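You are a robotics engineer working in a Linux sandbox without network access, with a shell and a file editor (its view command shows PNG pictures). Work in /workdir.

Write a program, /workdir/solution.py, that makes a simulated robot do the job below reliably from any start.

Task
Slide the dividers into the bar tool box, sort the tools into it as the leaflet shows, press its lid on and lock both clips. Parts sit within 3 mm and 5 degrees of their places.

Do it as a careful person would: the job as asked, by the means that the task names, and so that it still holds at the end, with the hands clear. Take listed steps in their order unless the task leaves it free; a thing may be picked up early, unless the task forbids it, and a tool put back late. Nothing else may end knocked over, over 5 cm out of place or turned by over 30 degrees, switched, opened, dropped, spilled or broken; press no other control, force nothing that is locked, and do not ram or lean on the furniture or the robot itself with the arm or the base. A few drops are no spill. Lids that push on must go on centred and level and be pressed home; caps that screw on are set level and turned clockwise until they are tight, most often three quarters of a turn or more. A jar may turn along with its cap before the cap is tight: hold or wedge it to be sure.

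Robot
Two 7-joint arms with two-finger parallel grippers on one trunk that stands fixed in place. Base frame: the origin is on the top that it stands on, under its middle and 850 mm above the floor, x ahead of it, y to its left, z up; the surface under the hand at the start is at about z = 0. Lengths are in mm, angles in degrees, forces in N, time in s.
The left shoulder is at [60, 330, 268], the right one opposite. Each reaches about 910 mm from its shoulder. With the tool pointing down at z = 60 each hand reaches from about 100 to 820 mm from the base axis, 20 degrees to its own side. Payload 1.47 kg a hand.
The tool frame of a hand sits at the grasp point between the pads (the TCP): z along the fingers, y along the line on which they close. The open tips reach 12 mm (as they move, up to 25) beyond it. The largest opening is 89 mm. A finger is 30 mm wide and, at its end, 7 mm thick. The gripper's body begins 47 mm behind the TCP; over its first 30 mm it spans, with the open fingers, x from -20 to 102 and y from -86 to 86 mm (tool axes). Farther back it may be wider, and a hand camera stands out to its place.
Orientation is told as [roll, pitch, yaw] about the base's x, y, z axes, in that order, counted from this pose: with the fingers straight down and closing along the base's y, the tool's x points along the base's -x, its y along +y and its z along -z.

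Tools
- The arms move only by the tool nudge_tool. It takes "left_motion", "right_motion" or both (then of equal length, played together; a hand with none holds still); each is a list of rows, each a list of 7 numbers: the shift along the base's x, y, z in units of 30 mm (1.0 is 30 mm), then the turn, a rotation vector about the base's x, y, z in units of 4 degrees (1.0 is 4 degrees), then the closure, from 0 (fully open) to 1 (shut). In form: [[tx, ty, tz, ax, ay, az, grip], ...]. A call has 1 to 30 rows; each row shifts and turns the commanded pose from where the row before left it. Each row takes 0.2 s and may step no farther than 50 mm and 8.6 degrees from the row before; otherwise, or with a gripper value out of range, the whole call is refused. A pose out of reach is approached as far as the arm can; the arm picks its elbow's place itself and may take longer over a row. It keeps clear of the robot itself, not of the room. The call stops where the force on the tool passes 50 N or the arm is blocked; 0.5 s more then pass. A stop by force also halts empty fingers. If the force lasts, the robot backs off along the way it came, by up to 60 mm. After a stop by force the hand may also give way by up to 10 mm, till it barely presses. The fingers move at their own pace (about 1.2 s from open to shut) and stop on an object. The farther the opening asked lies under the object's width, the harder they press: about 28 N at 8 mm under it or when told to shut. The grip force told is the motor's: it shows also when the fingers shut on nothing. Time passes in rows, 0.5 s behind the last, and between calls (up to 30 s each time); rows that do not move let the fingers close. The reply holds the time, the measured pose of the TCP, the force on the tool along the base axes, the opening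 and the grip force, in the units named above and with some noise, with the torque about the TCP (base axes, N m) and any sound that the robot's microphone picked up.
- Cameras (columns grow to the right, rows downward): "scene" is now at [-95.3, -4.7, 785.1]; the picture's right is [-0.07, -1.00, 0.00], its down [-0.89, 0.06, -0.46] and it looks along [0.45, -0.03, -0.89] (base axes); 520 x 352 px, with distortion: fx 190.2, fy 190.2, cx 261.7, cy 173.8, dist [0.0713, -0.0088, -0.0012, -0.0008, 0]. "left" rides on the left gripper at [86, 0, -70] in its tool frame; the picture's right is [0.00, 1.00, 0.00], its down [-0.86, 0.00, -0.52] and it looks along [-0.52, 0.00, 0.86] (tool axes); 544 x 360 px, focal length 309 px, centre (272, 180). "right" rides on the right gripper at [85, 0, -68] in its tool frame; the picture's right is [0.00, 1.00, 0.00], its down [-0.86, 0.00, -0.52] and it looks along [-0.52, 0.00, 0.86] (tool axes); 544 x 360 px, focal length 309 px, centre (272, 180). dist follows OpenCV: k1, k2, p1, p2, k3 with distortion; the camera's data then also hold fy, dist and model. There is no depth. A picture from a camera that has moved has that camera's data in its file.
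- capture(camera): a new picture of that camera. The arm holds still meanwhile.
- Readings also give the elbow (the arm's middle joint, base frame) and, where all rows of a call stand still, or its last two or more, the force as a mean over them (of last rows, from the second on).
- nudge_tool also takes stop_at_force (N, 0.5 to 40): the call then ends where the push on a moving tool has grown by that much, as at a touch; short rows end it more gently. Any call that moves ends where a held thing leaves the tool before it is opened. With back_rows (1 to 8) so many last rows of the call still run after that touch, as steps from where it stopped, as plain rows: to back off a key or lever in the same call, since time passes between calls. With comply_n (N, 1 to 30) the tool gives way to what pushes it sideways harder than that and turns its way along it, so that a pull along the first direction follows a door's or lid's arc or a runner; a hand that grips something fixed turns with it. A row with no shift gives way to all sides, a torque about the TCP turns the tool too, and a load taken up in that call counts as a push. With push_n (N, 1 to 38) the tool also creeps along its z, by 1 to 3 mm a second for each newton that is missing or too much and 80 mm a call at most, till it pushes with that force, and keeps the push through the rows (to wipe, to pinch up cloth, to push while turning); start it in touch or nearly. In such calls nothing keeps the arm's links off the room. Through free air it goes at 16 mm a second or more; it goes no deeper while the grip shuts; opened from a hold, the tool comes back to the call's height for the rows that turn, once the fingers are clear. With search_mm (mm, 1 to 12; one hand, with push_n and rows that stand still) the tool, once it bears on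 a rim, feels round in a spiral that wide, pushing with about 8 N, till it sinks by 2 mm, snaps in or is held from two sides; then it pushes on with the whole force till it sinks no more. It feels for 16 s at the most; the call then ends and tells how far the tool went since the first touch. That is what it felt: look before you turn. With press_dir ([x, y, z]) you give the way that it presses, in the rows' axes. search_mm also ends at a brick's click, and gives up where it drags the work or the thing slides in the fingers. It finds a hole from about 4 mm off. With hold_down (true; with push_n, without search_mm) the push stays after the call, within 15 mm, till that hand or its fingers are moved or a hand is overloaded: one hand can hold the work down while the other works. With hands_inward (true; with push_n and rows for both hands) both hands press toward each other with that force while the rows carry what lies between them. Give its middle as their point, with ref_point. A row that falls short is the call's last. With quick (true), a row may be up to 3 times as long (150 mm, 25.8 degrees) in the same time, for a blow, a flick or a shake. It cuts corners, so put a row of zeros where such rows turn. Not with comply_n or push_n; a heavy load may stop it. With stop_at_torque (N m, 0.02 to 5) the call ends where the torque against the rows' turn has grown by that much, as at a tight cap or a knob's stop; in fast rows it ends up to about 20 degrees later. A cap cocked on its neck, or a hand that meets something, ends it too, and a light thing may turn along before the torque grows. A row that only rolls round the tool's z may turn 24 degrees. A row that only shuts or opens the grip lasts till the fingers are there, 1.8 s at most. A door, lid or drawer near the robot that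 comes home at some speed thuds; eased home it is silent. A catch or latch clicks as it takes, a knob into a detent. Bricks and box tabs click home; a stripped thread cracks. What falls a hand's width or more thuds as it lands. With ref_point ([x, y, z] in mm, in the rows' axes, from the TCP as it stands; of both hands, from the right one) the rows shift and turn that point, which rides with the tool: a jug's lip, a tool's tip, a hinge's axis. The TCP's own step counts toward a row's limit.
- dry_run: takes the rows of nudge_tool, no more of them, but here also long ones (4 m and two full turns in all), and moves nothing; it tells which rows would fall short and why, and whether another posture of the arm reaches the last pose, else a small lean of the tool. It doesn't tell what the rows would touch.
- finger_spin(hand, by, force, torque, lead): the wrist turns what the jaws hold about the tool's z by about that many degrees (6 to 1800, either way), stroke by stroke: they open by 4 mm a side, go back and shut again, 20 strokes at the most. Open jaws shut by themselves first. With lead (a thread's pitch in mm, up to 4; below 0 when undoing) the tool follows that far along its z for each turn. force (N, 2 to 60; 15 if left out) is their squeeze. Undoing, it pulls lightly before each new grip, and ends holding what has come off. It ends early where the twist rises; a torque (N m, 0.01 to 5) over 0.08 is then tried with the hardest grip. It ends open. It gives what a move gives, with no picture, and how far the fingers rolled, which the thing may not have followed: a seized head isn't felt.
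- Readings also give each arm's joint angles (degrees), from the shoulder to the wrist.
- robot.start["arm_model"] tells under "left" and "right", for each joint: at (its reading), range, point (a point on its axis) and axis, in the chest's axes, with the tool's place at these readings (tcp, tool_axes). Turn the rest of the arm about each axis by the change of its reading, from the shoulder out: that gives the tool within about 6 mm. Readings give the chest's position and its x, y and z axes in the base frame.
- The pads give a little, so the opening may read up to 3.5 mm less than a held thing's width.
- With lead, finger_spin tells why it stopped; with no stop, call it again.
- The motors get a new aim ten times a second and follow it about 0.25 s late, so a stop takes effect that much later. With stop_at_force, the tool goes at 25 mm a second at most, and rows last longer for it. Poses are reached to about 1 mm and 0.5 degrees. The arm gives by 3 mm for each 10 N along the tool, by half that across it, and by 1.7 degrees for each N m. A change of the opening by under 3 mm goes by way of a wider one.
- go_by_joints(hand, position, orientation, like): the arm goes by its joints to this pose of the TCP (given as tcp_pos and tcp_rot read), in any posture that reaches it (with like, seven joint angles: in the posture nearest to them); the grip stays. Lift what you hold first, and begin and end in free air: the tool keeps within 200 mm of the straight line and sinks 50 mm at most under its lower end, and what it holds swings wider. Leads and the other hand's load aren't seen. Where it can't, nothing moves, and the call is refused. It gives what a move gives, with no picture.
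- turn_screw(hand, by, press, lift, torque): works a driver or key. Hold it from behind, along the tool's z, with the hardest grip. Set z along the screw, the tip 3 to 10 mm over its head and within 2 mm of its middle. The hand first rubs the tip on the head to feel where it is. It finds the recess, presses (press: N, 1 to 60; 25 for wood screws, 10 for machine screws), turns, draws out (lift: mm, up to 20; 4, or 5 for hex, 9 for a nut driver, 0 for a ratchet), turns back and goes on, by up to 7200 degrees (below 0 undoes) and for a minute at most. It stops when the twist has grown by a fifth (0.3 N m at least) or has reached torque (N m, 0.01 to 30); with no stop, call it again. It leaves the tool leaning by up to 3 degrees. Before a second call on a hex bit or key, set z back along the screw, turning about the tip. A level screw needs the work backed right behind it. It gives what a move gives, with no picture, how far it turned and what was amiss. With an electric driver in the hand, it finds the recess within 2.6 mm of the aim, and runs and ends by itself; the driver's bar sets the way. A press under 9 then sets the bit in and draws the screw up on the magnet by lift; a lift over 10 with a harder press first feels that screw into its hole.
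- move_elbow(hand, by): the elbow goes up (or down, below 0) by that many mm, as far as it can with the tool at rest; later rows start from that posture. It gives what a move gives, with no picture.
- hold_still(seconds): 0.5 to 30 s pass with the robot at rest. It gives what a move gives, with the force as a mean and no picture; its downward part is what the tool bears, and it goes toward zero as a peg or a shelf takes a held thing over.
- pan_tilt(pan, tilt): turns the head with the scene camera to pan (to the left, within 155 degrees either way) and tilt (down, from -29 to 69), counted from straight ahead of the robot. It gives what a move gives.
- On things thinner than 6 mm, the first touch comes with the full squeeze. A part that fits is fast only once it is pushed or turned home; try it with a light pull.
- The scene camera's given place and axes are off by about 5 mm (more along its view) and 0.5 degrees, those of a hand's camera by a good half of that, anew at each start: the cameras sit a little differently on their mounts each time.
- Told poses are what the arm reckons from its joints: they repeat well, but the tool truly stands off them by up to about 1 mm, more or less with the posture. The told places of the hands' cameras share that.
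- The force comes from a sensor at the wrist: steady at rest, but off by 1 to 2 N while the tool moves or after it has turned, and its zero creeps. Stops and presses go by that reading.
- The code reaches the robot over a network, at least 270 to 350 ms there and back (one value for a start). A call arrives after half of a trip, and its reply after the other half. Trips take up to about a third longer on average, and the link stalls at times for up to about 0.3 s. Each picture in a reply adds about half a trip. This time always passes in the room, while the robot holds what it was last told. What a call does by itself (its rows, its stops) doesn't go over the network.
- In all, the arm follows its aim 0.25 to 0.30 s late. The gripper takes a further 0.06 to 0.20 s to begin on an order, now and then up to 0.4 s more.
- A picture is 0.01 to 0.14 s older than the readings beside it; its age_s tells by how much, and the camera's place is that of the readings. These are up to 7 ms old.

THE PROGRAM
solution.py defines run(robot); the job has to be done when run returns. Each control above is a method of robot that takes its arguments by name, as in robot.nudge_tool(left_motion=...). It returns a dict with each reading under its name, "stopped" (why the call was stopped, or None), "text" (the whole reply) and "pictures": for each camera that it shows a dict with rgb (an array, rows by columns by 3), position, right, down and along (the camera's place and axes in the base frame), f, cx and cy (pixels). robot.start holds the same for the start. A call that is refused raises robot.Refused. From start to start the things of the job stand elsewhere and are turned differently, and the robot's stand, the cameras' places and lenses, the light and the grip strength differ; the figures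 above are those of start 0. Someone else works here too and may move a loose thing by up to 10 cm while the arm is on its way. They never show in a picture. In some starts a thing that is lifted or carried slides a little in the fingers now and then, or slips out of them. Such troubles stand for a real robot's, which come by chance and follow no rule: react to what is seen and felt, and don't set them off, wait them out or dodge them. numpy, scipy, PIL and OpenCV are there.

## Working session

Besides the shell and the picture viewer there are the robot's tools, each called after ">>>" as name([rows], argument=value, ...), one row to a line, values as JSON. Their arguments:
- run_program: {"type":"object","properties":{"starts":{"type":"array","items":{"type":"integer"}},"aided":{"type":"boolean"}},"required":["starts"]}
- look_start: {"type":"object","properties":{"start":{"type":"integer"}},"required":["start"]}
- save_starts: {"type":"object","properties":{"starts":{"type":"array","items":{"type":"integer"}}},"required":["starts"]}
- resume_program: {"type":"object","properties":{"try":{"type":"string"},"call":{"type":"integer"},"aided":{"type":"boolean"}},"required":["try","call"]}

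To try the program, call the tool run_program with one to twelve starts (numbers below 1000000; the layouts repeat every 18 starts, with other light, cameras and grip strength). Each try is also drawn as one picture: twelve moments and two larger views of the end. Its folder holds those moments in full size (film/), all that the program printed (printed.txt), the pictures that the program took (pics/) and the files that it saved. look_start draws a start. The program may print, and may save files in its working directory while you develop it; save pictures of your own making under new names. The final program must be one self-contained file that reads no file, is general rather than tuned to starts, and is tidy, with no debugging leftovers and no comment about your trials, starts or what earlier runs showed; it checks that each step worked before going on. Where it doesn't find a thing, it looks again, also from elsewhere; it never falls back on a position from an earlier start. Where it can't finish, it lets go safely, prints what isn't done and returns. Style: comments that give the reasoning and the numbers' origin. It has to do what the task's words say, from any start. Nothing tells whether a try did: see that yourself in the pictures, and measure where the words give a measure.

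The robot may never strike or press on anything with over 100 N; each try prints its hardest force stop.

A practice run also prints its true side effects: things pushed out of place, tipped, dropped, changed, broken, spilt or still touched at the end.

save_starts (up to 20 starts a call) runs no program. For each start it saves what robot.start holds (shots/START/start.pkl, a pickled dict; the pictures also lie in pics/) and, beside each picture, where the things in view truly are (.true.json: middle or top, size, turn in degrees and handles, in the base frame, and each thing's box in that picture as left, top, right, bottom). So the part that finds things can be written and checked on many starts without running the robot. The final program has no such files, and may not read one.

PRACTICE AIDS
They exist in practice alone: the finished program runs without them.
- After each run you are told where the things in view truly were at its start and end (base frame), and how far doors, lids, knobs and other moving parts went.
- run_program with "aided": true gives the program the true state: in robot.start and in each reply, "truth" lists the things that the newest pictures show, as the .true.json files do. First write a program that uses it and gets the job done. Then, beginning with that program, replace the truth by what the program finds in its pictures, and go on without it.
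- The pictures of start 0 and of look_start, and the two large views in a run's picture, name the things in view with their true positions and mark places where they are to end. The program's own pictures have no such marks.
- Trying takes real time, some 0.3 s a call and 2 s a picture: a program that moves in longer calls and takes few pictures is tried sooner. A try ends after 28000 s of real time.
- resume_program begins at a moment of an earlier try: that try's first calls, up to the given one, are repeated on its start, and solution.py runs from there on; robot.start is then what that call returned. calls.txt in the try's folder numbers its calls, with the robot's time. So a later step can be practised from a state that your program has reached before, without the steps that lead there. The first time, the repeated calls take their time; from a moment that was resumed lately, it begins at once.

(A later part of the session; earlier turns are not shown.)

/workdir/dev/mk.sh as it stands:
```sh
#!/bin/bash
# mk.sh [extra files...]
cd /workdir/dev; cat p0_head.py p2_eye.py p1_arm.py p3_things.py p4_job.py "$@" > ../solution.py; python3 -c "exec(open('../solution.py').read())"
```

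```bash
cd /workdir/dev; cat p3_things.py
```

```text
# ---------------------------------------------------------------------------------------------
# The things.  Their sizes were measured in pictures and by touch.
# ---------------------------------------------------------------------------------------------

FLOOR, RIM, LID_TOP = 4.0, 86.0, 90.0           # heights of the box
TRAY_FLOOR = 6.0
HALF_TURN = pose(yaw=180)

# The tool's pose in a thing's frame, the width that is gripped, and the opening on the way in.
Grasp = collections.namedtuple('Grasp', 'cost frame width opening')

# How a thing is slid in its compartment: the tips' height above its middle, the hand's yaw, the
# openings to reach in with and to hold it, and along which of the box's axes the fingers have
# room to go to it; along the other they fetch it as they close.
Slide = collections.namedtuple('Slide', 'height yaw free holding axes')


def pinch(at, width, yaw=0.0, pitch=0.0, inset=0.0):
    """The tool's pose with the finger tips `inset` beyond a point."""
    return tool_pose(at, yaw, pitch) @ pose([0, 0, inset - tip_reach(width)])


class Hold:
    """Moves a held thing by its own poses, which are given in some frame."""

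    def __init__(self, arm, in_hand, frame):
        self.arm, self.in_hand, self.frame = arm, in_hand, frame

    def tool(self, where):
        return self.frame @ where @ inverse(self.in_hand)

    def go(self, where, step=30.0):
        self.arm.steer(self.tool(where), step)

    def feel(self, where, force, step=5.0):
        return self.arm.feel(self.tool(where), force, step)

    def set_down(self, where, force=3.0):
        """Lower the thing till it stands.  It may hang some 15 mm lower than it was gripped."""
        self.go(raised(where, 80))
        return self.feel(raised(where, -3), force) < 20


class Thing:
    """How a thing looks, how it is gripped and how it goes into its place in the box."""

    half = None                 # half of its size along its own axes
    pieces = None
    lying = None                # its pieces when it does not stand, if they are other ones
    doubles = ()                # turns that leave its outline nearly as it was
    leanings = ()               # ways in which it may be propped against another thing
    plain = False               # whether other kinds of things are easily taken for it
    sure = 0.6                  # the least agreement of its outlines with a close view
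    sure_packed = 0.5           # the same for a view of the whole box
    sure_fallen = 0.5           # and for two views when it lies anyhow
    near_enough = 1.7           # the task allows 3; the rest is for the error of the measurement
    round = False               # the same all round its z axis
    squeeze = WIDEST            # how far under its width the fingers are told to close
    slack = 6.0                 # how far the fingers can open in its compartment
    carry_height = TALLEST_LOOSE_THING + 5      # of its lowest point
    slide = None
    retrievable = True          # whether it can be taken out of its compartment again

    def __init__(self, name, place=None):
        self.name, self.place = name, place
        self.pose = None
        self.seen_by = None     # the arms' ideas of a spot differ by 2 to 3, so each has to look
        self.fallen = False     # whether it may lie anyhow: over an edge, or on another thing
        self.packed = False
        self.nudged_by, self.beyond = None, 0       # see nudge

    def looks(self, frame):
        return self.lying if self.lying and abs(frame[2, 2]) < 0.7 else self.pieces

    def freedom(self, frame):
        """How it can differ from this pose while it stays on the table: see fit."""
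        return (0, 1) if self.round and abs(frame[2, 2]) > 0.9 else (0, 1, 5)

    def spins(self):
        """The turns about its z axis that leave it as it was."""
        return [pose(yaw=yaw) for yaw in range(0, 360, 18 if self.round else 180)]

    def rests(self):
        """The ways in which it can lie on the table, the handiest first."""
        return [pose()]

    def rough_grasps(self):
        """Grasps that serve to set it down elsewhere, or to stand it up."""
        return self.grasps()

    def hull(self):
        return ring(self.half[0], self.half[2], -self.half[2]) if self.round else slab(*self.half)

    def heights(self, frame):
        """Its lowest and its highest point."""
        heights = apply(frame, self.hull())[:, 2]
        return heights.min(), heights.max()

    def covers(self, points):
        points = abs(apply(inverse(self.pose), points))
        if self.round:
            points[..., 0] = length(points[..., :2])
        return (points < self.half + 4).all(-1).any()

    def balls(self):
        radius = np.clip(self.half.min(), 6, 27)
        rows = [np.linspace(-h, h, int(np.ceil(h / 20)) + 1) for h in (self.half - radius).clip(0)]
        return np.array([(*middle, radius) for middle in itertools.product(*rows)])

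    def blocks(self):
        top = self.heights(self.pose)[1]
        if self.round and abs(self.pose[2, 2]) > 0.99:
            return [block(*self.pose[:2, 3], top, radius=self.half[0])]
        plan = np.float32(apply(self.pose, self.hull())[:, :2])
        middle, (long, wide), yaw = cv2.minAreaRect(plan)
        return [block(*middle, top, long / 2, wide / 2, yaw=yaw)]

    def close_view(self, arm):
        """A long thing should lie along the picture, or the fingers hide one of its ends."""
        top = at_height(self.pose, self.heights(self.pose)[1])[:3, 3]
        distance, yaw = 170 + 0.6 * self.half[0], heading(self.pose[:, 0])
        if self.half[0] > 90:
            with contextlib.suppress(NoWay):
                return arm.look(top, distance, yaw + np.array([0, 15, 165, 180, 195, 345]), (0,))
        with contextlib.suppress(NoWay):
            return arm.look(top, distance, tilts=(0, 15, 30))
        return arm.look(top, 260)

    def misplacement(self, box):
        """The shift, in the box's axes, and the angle by which it is off its place."""
        now = inverse(box) @ self.pose
        angle = angle_between(now[:3, 2], self.place[:3, 2])
        if not self.round:
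            angle = max(angle, abs(wrap(angle_between(now[:3, 0], self.place[:3, 0]), 180)))
        return now[:3, 3] - self.place[:3, 3], angle

    def confined(self, frame):
        """A pose in the box as it was seen, corrected for what is known by other means."""
        return frame

    def releases(self, grasp):
        """The poses in the box in which it may be let go."""
        return [self.place, self.place @ HALF_TURN]

    def asides(self):
        """The shifts from its place that are tried in turn as long as it catches."""
        return 2.5 * np.array([(0, 0, 0), (1, 0, 0), (0, 1, 0), (-1, 0, 0), (0, -1, 0)])

    def put(self, hold, where):
        """Bring it down from above the box; tells whether it felt right."""
        return hold.set_down(where)

    def nudge(self, job, shift):
        """Correct a small misplacement without lifting it; False if that cannot be done."""
        height, yaw, free, holding, axes = self.slide
        middle = self.place[:3, 3] + shift * axes + UP * height
        arm, tool = job.reach_in([pinch(middle, free, yaw + turn) for turn in (0, 180)], free, 33)
        if all(arm.feel(tool, 4, step) > 2 for step in (3, 1, 1)):
            raise Trouble('the fingers did not get down to it')
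        # A small error that has outlasted this hand's last nudge is its own, so it aims beyond.
        again = self.nudged_by is arm and length(shift) < 4
        self.nudged_by, self.beyond = arm, again * (self.beyond + shift * (0.7, 0.7, 0))
        arm.grip(holding)
        arm.move(shifted(arm.aim, -job.box.pose[:3, :3] @ (shift * axes + self.beyond)), step=2)
        arm.grip(free)
        return True


class Box(Thing):
    half = np.array([127, 97, 43.0])
    sure = 0.4
    clips = [Piece(slab((end * 142, end * 153.5), 43.5, (53,)), BLUE, 1,
                   lambda points: abs(points[:, 0]) > 147) for end in (1, -1)]
    pieces = clips + [Piece(slab(119.3, 90.3, (RIM,), 5), DARK),
                      Piece(slab(123, 94, (RIM,), 6), LIGHT),
                      Piece(slab(120.6, 90.8, (FLOOR,), 3), ANY, 0.5)]
    footprint = np.array([(x, y, 5, 0) for x in range(-154, 155, 14) for y in range(-96, 97, 12)
                          if abs(x) < 130 or abs(y) < 50], float)
    # The label and the dividers' guides tell its front from its back.
    marks = [Piece(slab(30, (-92,), (41, 57)), ANY, 2)] + [
        Piece(apply(pose([x, y, 0], yaw=yaw), slab((-4, 0), 3.5, (FLOOR, 48)))) for x, y, yaw in
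        ((120, 41.5, 0), (-120, 41.5, 180), (-120, -25, 180), (-40.5, -90, -90), (40.5, -90, -90))]

    def hull(self):
        return slab(127, 97, (0, RIM))

    def blocks(self):
        """The walls, the open clips and their hinges."""
        return blocks_in(self.pose, [part for s in (1, -1) for part in (
            (s * 123.5, 0, RIM, 3.5, 97), (0, s * 93.5, RIM, 127, 3.5),
            (s * 140, 0, 60, 14, 45), (s * 130, 0, 74, 5, 52))])

    def close_view(self, arm):
        """From 270 above, the whole box fits into a picture that lies along it."""
        middle, yaw = apply(self.pose, [0, 0, 50]), heading(self.pose[:, 0])
        try:
            return arm.look(middle, 270, spins=(yaw, yaw + 180), tilts=(0, 15))
        except NoWay:
            return arm.look(middle, 330)


class Divider(Thing):
    sure_packed, sure_fallen, near_enough = 0.3, 0.7, 2.8
    doubles = [pose(roll=180)]
    leanings = [pose(roll=roll, pitch=pitch)
                for roll, pitch in ((18, 0), (36, 0), (56, 0), (90, 20), (90, 38))]

    def __init__(self, name, size, ribs, place):
        super().__init__(name, place)
        self.half, self.ribs = np.array([size / 2, 1.5, 27.5]), ribs
        plate = [Piece(slab(*self.half), BLUE)]
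        self.pieces = plate + [Piece(slab((x - 4, x + 4), 6.5, (-27.5, 17)), BLUE, 0.2,
                                     lambda points: abs(points[:, 1]) > 3.5) for x in ribs]
        # The grooves between its ribs run out at its lower edge only.
        self.lying = plate + [Piece(slab((x - 2, x + 2), 1.5, (-27.5, -17)), DARK, 0.15,
                                    lambda points: abs(points[:, 2] + 22) < 4) for x in ribs]
        self.proud = np.inf     # how far it stands above its seat, at the most, as last felt

    def hull(self):
        return np.vstack([slab(*self.half)] + [slab((x,), 6.5, (-27.5, 17)) for x in self.ribs])

    def rests(self):
        return [pose(), pose(roll=90)]

    def covers(self, points):
        """Another one may lean on it or lie across it."""
        return (abs(apply(inverse(self.pose), points)) < self.half + 3).all(-1).mean() > 0.3

    def grasps(self):
        """Best by its middle, even on a rib: held beside that it tilts when it slides."""
        spots = [(x, 13 if x in self.ribs else 3) for x in (0, 14, -14, 23, -23, 40, -40)
                 if abs(x) < self.half[0] - 20 and not any(0 < abs(x - r) < 22 for r in self.ribs)]
        return [Grasp(abs(pitch) / 15 + shallow / 7 + abs(x) / 12,
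                      pinch([x, 0, 10.5 - width + shallow], width, 0, pitch), width, width + 14)
                for x, width in spots for shallow in (0, 7) for pitch in (0, 20, -20)
                if not (x and pitch)]

    def rough_grasps(self):
        """Lying flat, it is taken by its long edges, away from where the other hand will grip.

        The fingers' ends are rounded, so only their corners catch a plate that has no ribs.
        """
        spots = (30,) if self.half[0] < 60 else (48, 28) if self.half[0] < 100 else (60, 90, 30)
        return [Grasp(rank + (7 - inset) / 4 + abs(pitch) / 10,
                      pose([end * x, 0, 0], roll=90) @ pinch([0, 0, 0], 55, yaw, pitch, inset),
                      54.3, 64)
                for rank, x in enumerate(spots) for end in (1, -1) for yaw in (0, 180)
                for pitch, inset in ((0, 7), (0, 4.5), (15, 0), (-15, 0), (30, -3), (-30, -3))
                if pitch or self.ribs]

    def confined(self, frame):
        """Its ends are hidden in the guides, but the walls leave it no room to shift that way."""
        across = self.place[:3, 1] * (inverse(self.place) @ frame)[1, 3]
        return pose(self.place[:3, 3] + across + UP * np.clip(self.proud, 0, 45), frame[:3, :3])

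    def misplacement(self, box):
        """That of the worse end: one that has missed its guide is at least 5 off."""
        ends = [[-self.half[0], 0, 0], [self.half[0], 0, 0]]
        shifts = apply(inverse(box) @ self.pose, ends) - apply(self.place, ends)
        return max(shifts, key=length), super().misplacement(box)[1]

    def asides(self):
        return [self.place[:3, :2] @ by for by in ((0, 0), (0, 2), (0, -2), (3, 0), (-3, 0))]

    def put(self, hold, where):
        """One end is laid against the box's wall and slid down it into the guide."""
        lead = -1 if where[:2, 0].sum() > 0 else 1
        corner = np.array([lead * self.half[0], 0, -27.5])
        # The long one has only 2 mm of play between two walls, so it enters one end first.
        tilt = 4 * lead * (self.half[0] > 100)

        def at(beyond, height, pitch=0.0):
            moved = pose(corner + [lead * beyond, 0, height - FLOOR], pitch=pitch)
            return where @ moved @ pose(-corner)

        hold.go(at(-3.5, RIM + 18, tilt))
        height = RIM - 9 + hold.feel(at(-3.5, RIM - 10, tilt), 3)
        if height > RIM - (3 if tilt else 6):
            return False
        hold.go(at(1.8, height, tilt), step=2)
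        if tilt:
            hold.feel(at(1.6, height), 4, step=2)
        self.proud = hold.feel(at(1.0, FLOOR - 4), 6) - 4
        return self.proud < 16

    def nudge(self, job, shift):
        """One that is in its guides but stands proud is pressed home."""
        if length(shift[:2]) > self.near_enough or shift[2] < 1:
            return False
        top = self.place @ pinch([0, 0, 27.5], 0, 90)
        arm, tool = job.reach_in([top, top @ HALF_TURN], 0, shift[2] + 10)
        before, self.proud = self.proud, arm.feel(raised(tool, -10), 12, step=3) - 10
        return self.proud < before - 1


class Charger(Thing):
    half = np.array([20, 12, 29.0])
    slide = Slide(-4, 0, 34, 0, (1, 0, 0))
    pieces = [Piece(slab(19.5, 11.5, (12,), 2), LIGHT, 0.5),
              Piece(slab(20, 12, (-29, 13), 2), ANY, 1.5)]
    lying = [Piece(slab(20, 12, (-29, 13), 2), cue) for cue in (ANY, LIGHT)] + [
        Piece(slab((x - 1, x + 1), 3.2, (13, 29)), DARK, 0.5, lambda points: points[:, 2] > 16)
        for x in (-6.3, 6.3)]
    doubles = [pose([0, 0, -8], pitch=pitch) @ pose([0, 0, 8]) for pitch in (90, 180, 270)]
    sure_packed, sure_fallen, plain = 0.58, 0.52, True

    def looks(self, frame):
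        """Only its prongs tell whether it stands or lies on its narrow side."""
        return self.lying if self.fallen else self.pieces

    def grasps(self):
        """By its body or, where the fingers have no room beside that, by its prongs."""
        return [Grasp(abs(pitch) / 15, pinch([0, 0, 3], 24, 0, pitch, 7), 24, 44)
                for pitch in (0, 15, -15, 30, -30)] + [Grasp(9, pinch([0, 0, 16], 6.4), 6.4, 18)]

    def rests(self):
        return [pose(), pose(roll=90), pose(pitch=90)]

    def rough_grasps(self):
        return [Grasp(pitch / 30, pinch([0, 0, z], width, yaw, side * pitch, -2), width, width + 16)
                for pitch, z in ((0, -3), (20, -3), (45, -3), (90, -3), (120, -8))
                for side in (1, -1) for width, yaw in ((24, 0), (40, 90))]

    def releases(self, grasp):
        """A leaning hand has to lean away from the end wall."""
        return [where for where in super().releases(grasp) if (where @ grasp.frame)[0, 2] < 0.01]


class Roll(Thing):
    half = np.array([29, 29, 20.0])
    sure, sure_fallen, slack = 0.72, 0.7, 5.0
    round = plain = True
    slide = Slide(12, 90, 1, 11, (1, 1, 0))     # fingers that are 11 apart just fill its hole
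    pieces = [Piece(ring(29, 20)), Piece(ring(20.2, 20), DARK, 2), Piece(ring(29, -20, 20))]
    lying = [Piece(ring(29, -20, 20), cue) for cue in (ANY, LIGHT)]

    def grasps(self):
        """Its compartment has no room for two fingers beside it, so its wall is pinched."""
        return [Grasp(0, pinch([20.7, 0, 4], 17, yaw), 16.7, 28) for yaw in (90, -90)]

    def rests(self):
        return [pose(), pose(pitch=90)]

    def rough_grasps(self):
        return [Grasp(abs(pitch) / 60, pinch([0, 0, 3], 58, 0, pitch, 5), 57.5, 78)
                for pitch in (0, 20, -20, 45, -45, 60, -60)] + self.grasps() + [
            Grasp(1, pose(pitch=90) @ pinch([0, 0, 8], 40, 90), 39.5, 54)]

    def releases(self, grasp):
        return [shifted(self.place, [-7, 0, 0])]        # leaves room for the outer finger


class Cup(Thing):
    half = np.array([26.3, 26.3, 24.0])
    sure, sure_fallen, slack = 0.7, 0.58, 10.0
    round = plain = True
    squeeze = 6.5               # thin plastic: this presses with about 15 N
    slide = Slide(14, 0, 64, 45, (1, 1, 0))
    pieces = [Piece(ring(26.8, 24), LIGHT, 0.5), Piece(ring(24.8, 24), DARK, 0.5),
              Piece(ring(26.3, 24)),
              Piece(np.vstack([ring(25, 22), ring(17, -24)]), ANY, 1, lambda p: p[:, 2] < 18)]
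    lying = [Piece(ring(26.3, 24), LIGHT, 0.6), Piece(ring(26, 24, 9), ANY, 0.6)] + [
        Piece(np.vstack([ring(23, 9), ring(16.3, -24)]), cue, 0.7, lambda p: p[:, 2] < 8)
        for cue in (ANY, LIGHT)]
    leanings = [pose(pitch=25), pose(pitch=48), pose(pitch=112)]
    upturned = [Piece(ring(26, 9)), Piece(ring(26, 9, 24), LIGHT), Piece(ring(16.3, -24))]

    def looks(self, frame):
        return self.upturned if frame[2, 2] < -0.7 else super().looks(frame)

    def hull(self):
        return np.vstack([ring(26, 24, 9), ring(16.3, -24)])

    def grasps(self):
        return [Grasp(abs(pitch) / 15, pinch([0, 0, 20], 52, 0, pitch, 8), 51.5, 72)
                for pitch in (0, 15, -15, 30, -30)]

    def rests(self):
        return [pose(), pose(pitch=74), pose(pitch=90), pose(pitch=180)]

    def rough_grasps(self):
        """Across it or, if it lies between two dividers, from its bottom to its rim."""
        across = [Grasp((72 - wide) / 10, pinch([0, 0, z], 52, 0, side * pitch, 5), 51.5, wide)
                  for pitch, z in ((0, 20), (40, 20), (60, 18), (80, 16), (115, 5), (135, 6))
                  for side in (1, -1) for wide in (72, 60)]
        return across + [Grasp(4, pose(pitch=-74) @ pinch([-4, 0, 3], 45, yaw), 44.5, 60)
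                         for yaw in (90, -90)]


class Whisk(Thing):
    half = np.array([27, 27, 52.5])
    sure, sure_fallen, slack = 0.48, 0.42, 4.0
    round = plain = True
    slide = Slide(16.5, 90, 47, 36, (0, 1, 0))  # no room beside it: the tips hold it from above
    pieces = [Piece(ring(27, 52)), Piece(ring(27, -52, 52)),
              Piece(np.vstack([ring(23.5, 46), ring(11, -5)]), DARK)]
    # When it lies, its handle and its head show through the clear case.
    lying = [Piece(ring(11.3, -49.5, -5), BROWN, 1, lambda points: points[:, 2] < -7),
             Piece(np.vstack([ring(12.5, 0), ring(20.5, 18), ring(23.5, 30), ring(24, 38)]),
                   BROWN, 1, lambda points: abs(points[:, 2] - 20) < 17.5),
             Piece(ring(13.5, -5, 0), DARK, 0.5), Piece(ring(27, -52, 52))]
    doubles = [pose(pitch=180)]

    def grasps(self):
        """Aslant, so that the hand clears the table both while it stands and when it lies."""
        return [Grasp(abs(60 - abs(pitch)) / 20, pinch([0, 0, 36], 54, 0, pitch, 5), 53.2, 76)
                for pitch in (60, -60, 75, -75, 45, -45, 85, -85)]

    def rests(self):
        return [pose(), pose(pitch=90)]

    def rough_grasps(self):
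        return [Grasp(0, pinch([0, 0, z], 54, 0, side * pitch, 5), 53.2, 68) for side in (1, -1)
                for pitch, z in ((0, 36), (20, 36), (45, 36), (60, 36), (90, 0), (130, -30))]

    def releases(self, grasp):
        """Its foot is on the floor, the held end 12 degrees up: only the tips fit beside it."""
        return [pose([78, -77.5, FLOOR], roll=12) @ pose([0, 52.5, 27], roll=-90)
                @ pose(yaw=90 * np.sign(grasp.frame[0, 2]))]

    def put(self, hold, where):
        hold.go(shifted(where, [0, 3, 92]))
        hold.feel(shifted(where, [0, 3, 25]), 3)
        return hold.feel(raised(where, -3), 3) < 20


def bundle(half_length):
    """Seven straws: six of them lie round the middle one."""
    ends = [6.7 * np.exp(1j * turn) + 3.3 * np.exp(1j * (turn + aside))
            for turn in np.arange(6) * np.pi / 3 for aside in (-0.4, 0.4)]
    return np.array([(x, p.real, p.imag) for x in (-half_length, half_length) for p in ends])


class Straws(Thing):
    """The hand does not fit into their lane, so one end is set down and the other let sink."""

    half = np.array([100, 10, 9.0])
    slack, carry_height, retrievable = 4.0, 150.0, False
    incline = skid = off_wall = None

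    def grasps(self):
        return [Grasp(pitch / 20 + abs(roll) / 4,
                      pose([84 - pitch / 3, 0, pitch / 4 + abs(roll) / 5], roll=roll)
                      @ pinch([0, 0, -6], 20, 0, pitch) @ spin, 19.2, 27)
                for roll in (0, 15, -15) for pitch in (0, 20) for spin in self.spins()
                if not (roll and pitch)]

    def rough_grasps(self):
        return [grasp._replace(frame=shifted(grasp.frame, [back, 0, 0]))
                for back in (-80, -40, 0) for grasp in self.grasps()]

    def blocks(self):
        return blocks_in(self.pose, [(0, 0, 3, 100, 10), (0, 0, 9, 100, 6.5)])

    def confined(self, frame):
        """The clear wall mirrors it, but it cannot lie in the wall."""
        return shifted(frame, [0, min(80 - frame[1, 3], 0), 0])

    def releases(self, grasp):
        roll = np.degrees(np.arctan(grasp.frame[2, 1] / grasp.frame[1, 1]))
        return [shifted(self.place, [0, 0.7, 0]) @ spin
                @ pose([self.skid - 100, 0, -9], pitch=-self.incline)
                @ pose([100, 0, 9], roll=-roll) for spin in self.spins()]

    def put(self, hold, where):
        hold.go(shifted(where, [0, -self.off_wall, 100]))
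        left = hold.feel(shifted(where, [0, -self.off_wall, 5]), 2)
        if left > 25:
            return False
        hold.go(raised(where, 5 + 1.2 * left), step=2)
        hold.feel(raised(where, -4), 1.5, step=2)
        return True

    def nudge(self, job, shift):
        """The shut fingers draw it along its lane; they lean so as to miss the other bundle."""
        if abs(shift[0]) < 1.5:
            return False
        top = pose([45, min(self.place[1, 3] + 7, 72), FLOOR + 19], roll=8)
        arm, tool = job.reach_in([top @ pinch([0, 0, 0], 0, yaw) for yaw in (90, -90)], 0, 70)
        if arm.feel(raised(tool, 2), 3) > 2:
            raise Trouble('the fingers did not get down to it')
        arm.press(2.5, -UP)
        arm.press(2.5, -UP, tool, shifted(tool, -job.box.pose[:3, 0] * shift[0]))
        return True


class WhiteStraws(Straws):
    sure, sure_packed = 0.5, 0.37
    pieces = [Piece(bundle(100), LIGHT), Piece(bundle(13.2), GREEN)]
    incline, skid, off_wall = 28.5, 6.3, 4.0    # the outer finger has to stay above the rim


class BlackStraws(Straws):
    sure, sure_packed = 0.45, 0.55
    pieces = [Piece(bundle(100), DARK, 2),
              Piece(bundle(14), LIGHT, 1, lambda points: abs(points[:, 0]) > 13.9)]
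    incline, skid, off_wall = 19.5, 2.8, 0.0    # the inner finger has to stay above the divider


class Lid(Thing):
    half = np.array([127, 97, 18.0])
    sure, slack = 0.65, 16.0
    home = False                # whether it has been heard or felt to go home
    pieces = [Piece(slab(48, 7, (10, 18), 1), BLUE),            # the handle
              Piece(slab(119, 89, (-8,), 4), YELLOW),           # inside its blue seal
              Piece(slab(127, 97, (-18, -5), 2))]
    leanings = [pose(roll=25), pose(roll=42), pose(pitch=20), pose(pitch=34),
                pose(roll=22, pitch=18), pose(roll=-22, pitch=18)]

    def grasps(self):
        return [Grasp(abs(pitch) / 10, pinch([0, 0, 2 + abs(pitch) / 6], 14, 0, pitch), 14, 40)
                for pitch in (0, 20, -20)]

    def blocks(self):
        return blocks_in(self.pose, [(0, 0, -5, 127, 97), (0, 0, 18, 48, 7)])

    def confined(self, frame):
        """Once it is home, the box's rim centres it."""
        return self.place if self.home else raised(frame, 4)

    def asides(self):
        return np.vstack([super().asides(), super().asides()[1:] @ rot(2, 45) * 1.5])

    def put(self, hold, where):
        """Where it has caught on the rim it stands 3 or more too high."""
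        hold.go(raised(where, 25))
        hold.arm.heard = ''
        proud = hold.feel(raised(where, -8), 15, step=3) - 8
        self.home = 'snap' in hold.arm.heard
        return self.home or abs(proud) < 1.5

    def nudge(self, job, shift):
        """Press on its handle, and feel whether that is at the right height."""
        top = shifted(self.place, shift * (1, 1, 0))
        arm, tool = job.reach_in([top @ pinch([0, 0, 18], 0, yaw) for yaw in (90, -90)], 0, 25)
        arm.heard = ''
        proud = arm.feel(raised(tool, -15), 25, step=3) - 15
        self.home = 'snap' in arm.heard or abs(proud) < 1.5
        return self.home


def packing_list():
    """The leaflet's steps in their order, with each thing's place in the box."""
    return [
        Divider('long divider', 238, (-40.5, 40.5), pose([0, 41.5, 31.5])),
        Divider('left cross divider', 128, (0,), pose([-40.5, -25, 31.5], yaw=90)),
        Divider('right cross divider', 128, (0,), pose([40.5, -25, 31.5], yaw=90)),
        Divider('short divider', 77, (), pose([-81, -25, 31.5])),
        Charger('charger', pose([-81, 8.25, 33])),
        Roll('sticker roll', pose([-81, -58.25, 24])),
        *(Cup(f'cup {n + 1}', pose([0, -25, 28 + 14 * n])) for n in range(3)),
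        Whisk('whisk', pose([81, -25, 31], roll=-90)),
        WhiteStraws('white straws', pose([0, 79.3, 13])),
        BlackStraws('black straws', pose([0, 58.7, 13])),
        Lid('lid', pose([0, 0, 97]))]
```

```bash
cd /workdir; ls runs/041_start98 | head -20; cat runs/041_start98/printed.txt | cut -c1-300 | tail -8; cat dev/st.py; cd dev; bash mk.sh; wc ../solution.py; grep -n "dbg\|truth\|pickle\|open(" ../solution.py | head
```

```text
calls.txt
film
film.png
log.txt
pics
printed.txt
shots.pks
solution.py
state116.pkl
state144.pkl
state166.pkl
state202.pkl
state241.pkl
state276.pkl
state300.pkl
state343.pkl
state382.pkl
state408.pkl
state410.pkl
state412.pkl
import glob,re,sys,numpy as np,collections
runs=sys.argv[1:] 
F=collections.defaultdict(list);M=collections.defaultdict(list)
for r in runs:
  for f in sorted(glob.glob(f'/workdir/runs/{int(r):03d}_start*/log.txt')):
    for l in open(f):
      if l.startswith('FINAL'):
        d=eval(l[6:])
        if d['lid'] and np.linalg.norm(d['lid'][0])<5:
          for k,v in d.items():
            if v: F[k].append((v[0],f.split('/')[3]))
      m=re.match(r'INSPECT (.*?) (0\.\d\d|1\.00).*\[(.*?)\] (\S+) true \(\[(.*?)\]',l)
      if m:
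        a=np.array(m[3].split(),float);b=np.array(m[5].split(','),float)
        if np.linalg.norm(b)<15: M[m[1]].append(a-b)
np.set_printoptions(precision=1,suppress=True)
for k,v in F.items():
  a=np.array([x[0] for x in v]);n=np.linalg.norm(a,axis=1);e=np.array(M[k])
  print(f'{k:20s} n={len(a)} mean',a.mean(0),'sd',a.std(0),'>2.4:',[(x[0],x[1][1:]) for x,y in zip(v,n) if y>2.4])
  print('      meas err n',len(e),np.median(e,0)[:2],'mad',1.48*np.median(abs(e-np.median(e,0)),0)[:2],'sd',e.std(0)[:2], 'max',abs(e).max(0)[:2])
  2297  13764 111939 ../solution.py
1588:        # The box has many parallel edges, so a fit has to begin within 3 mm of the truth.
```

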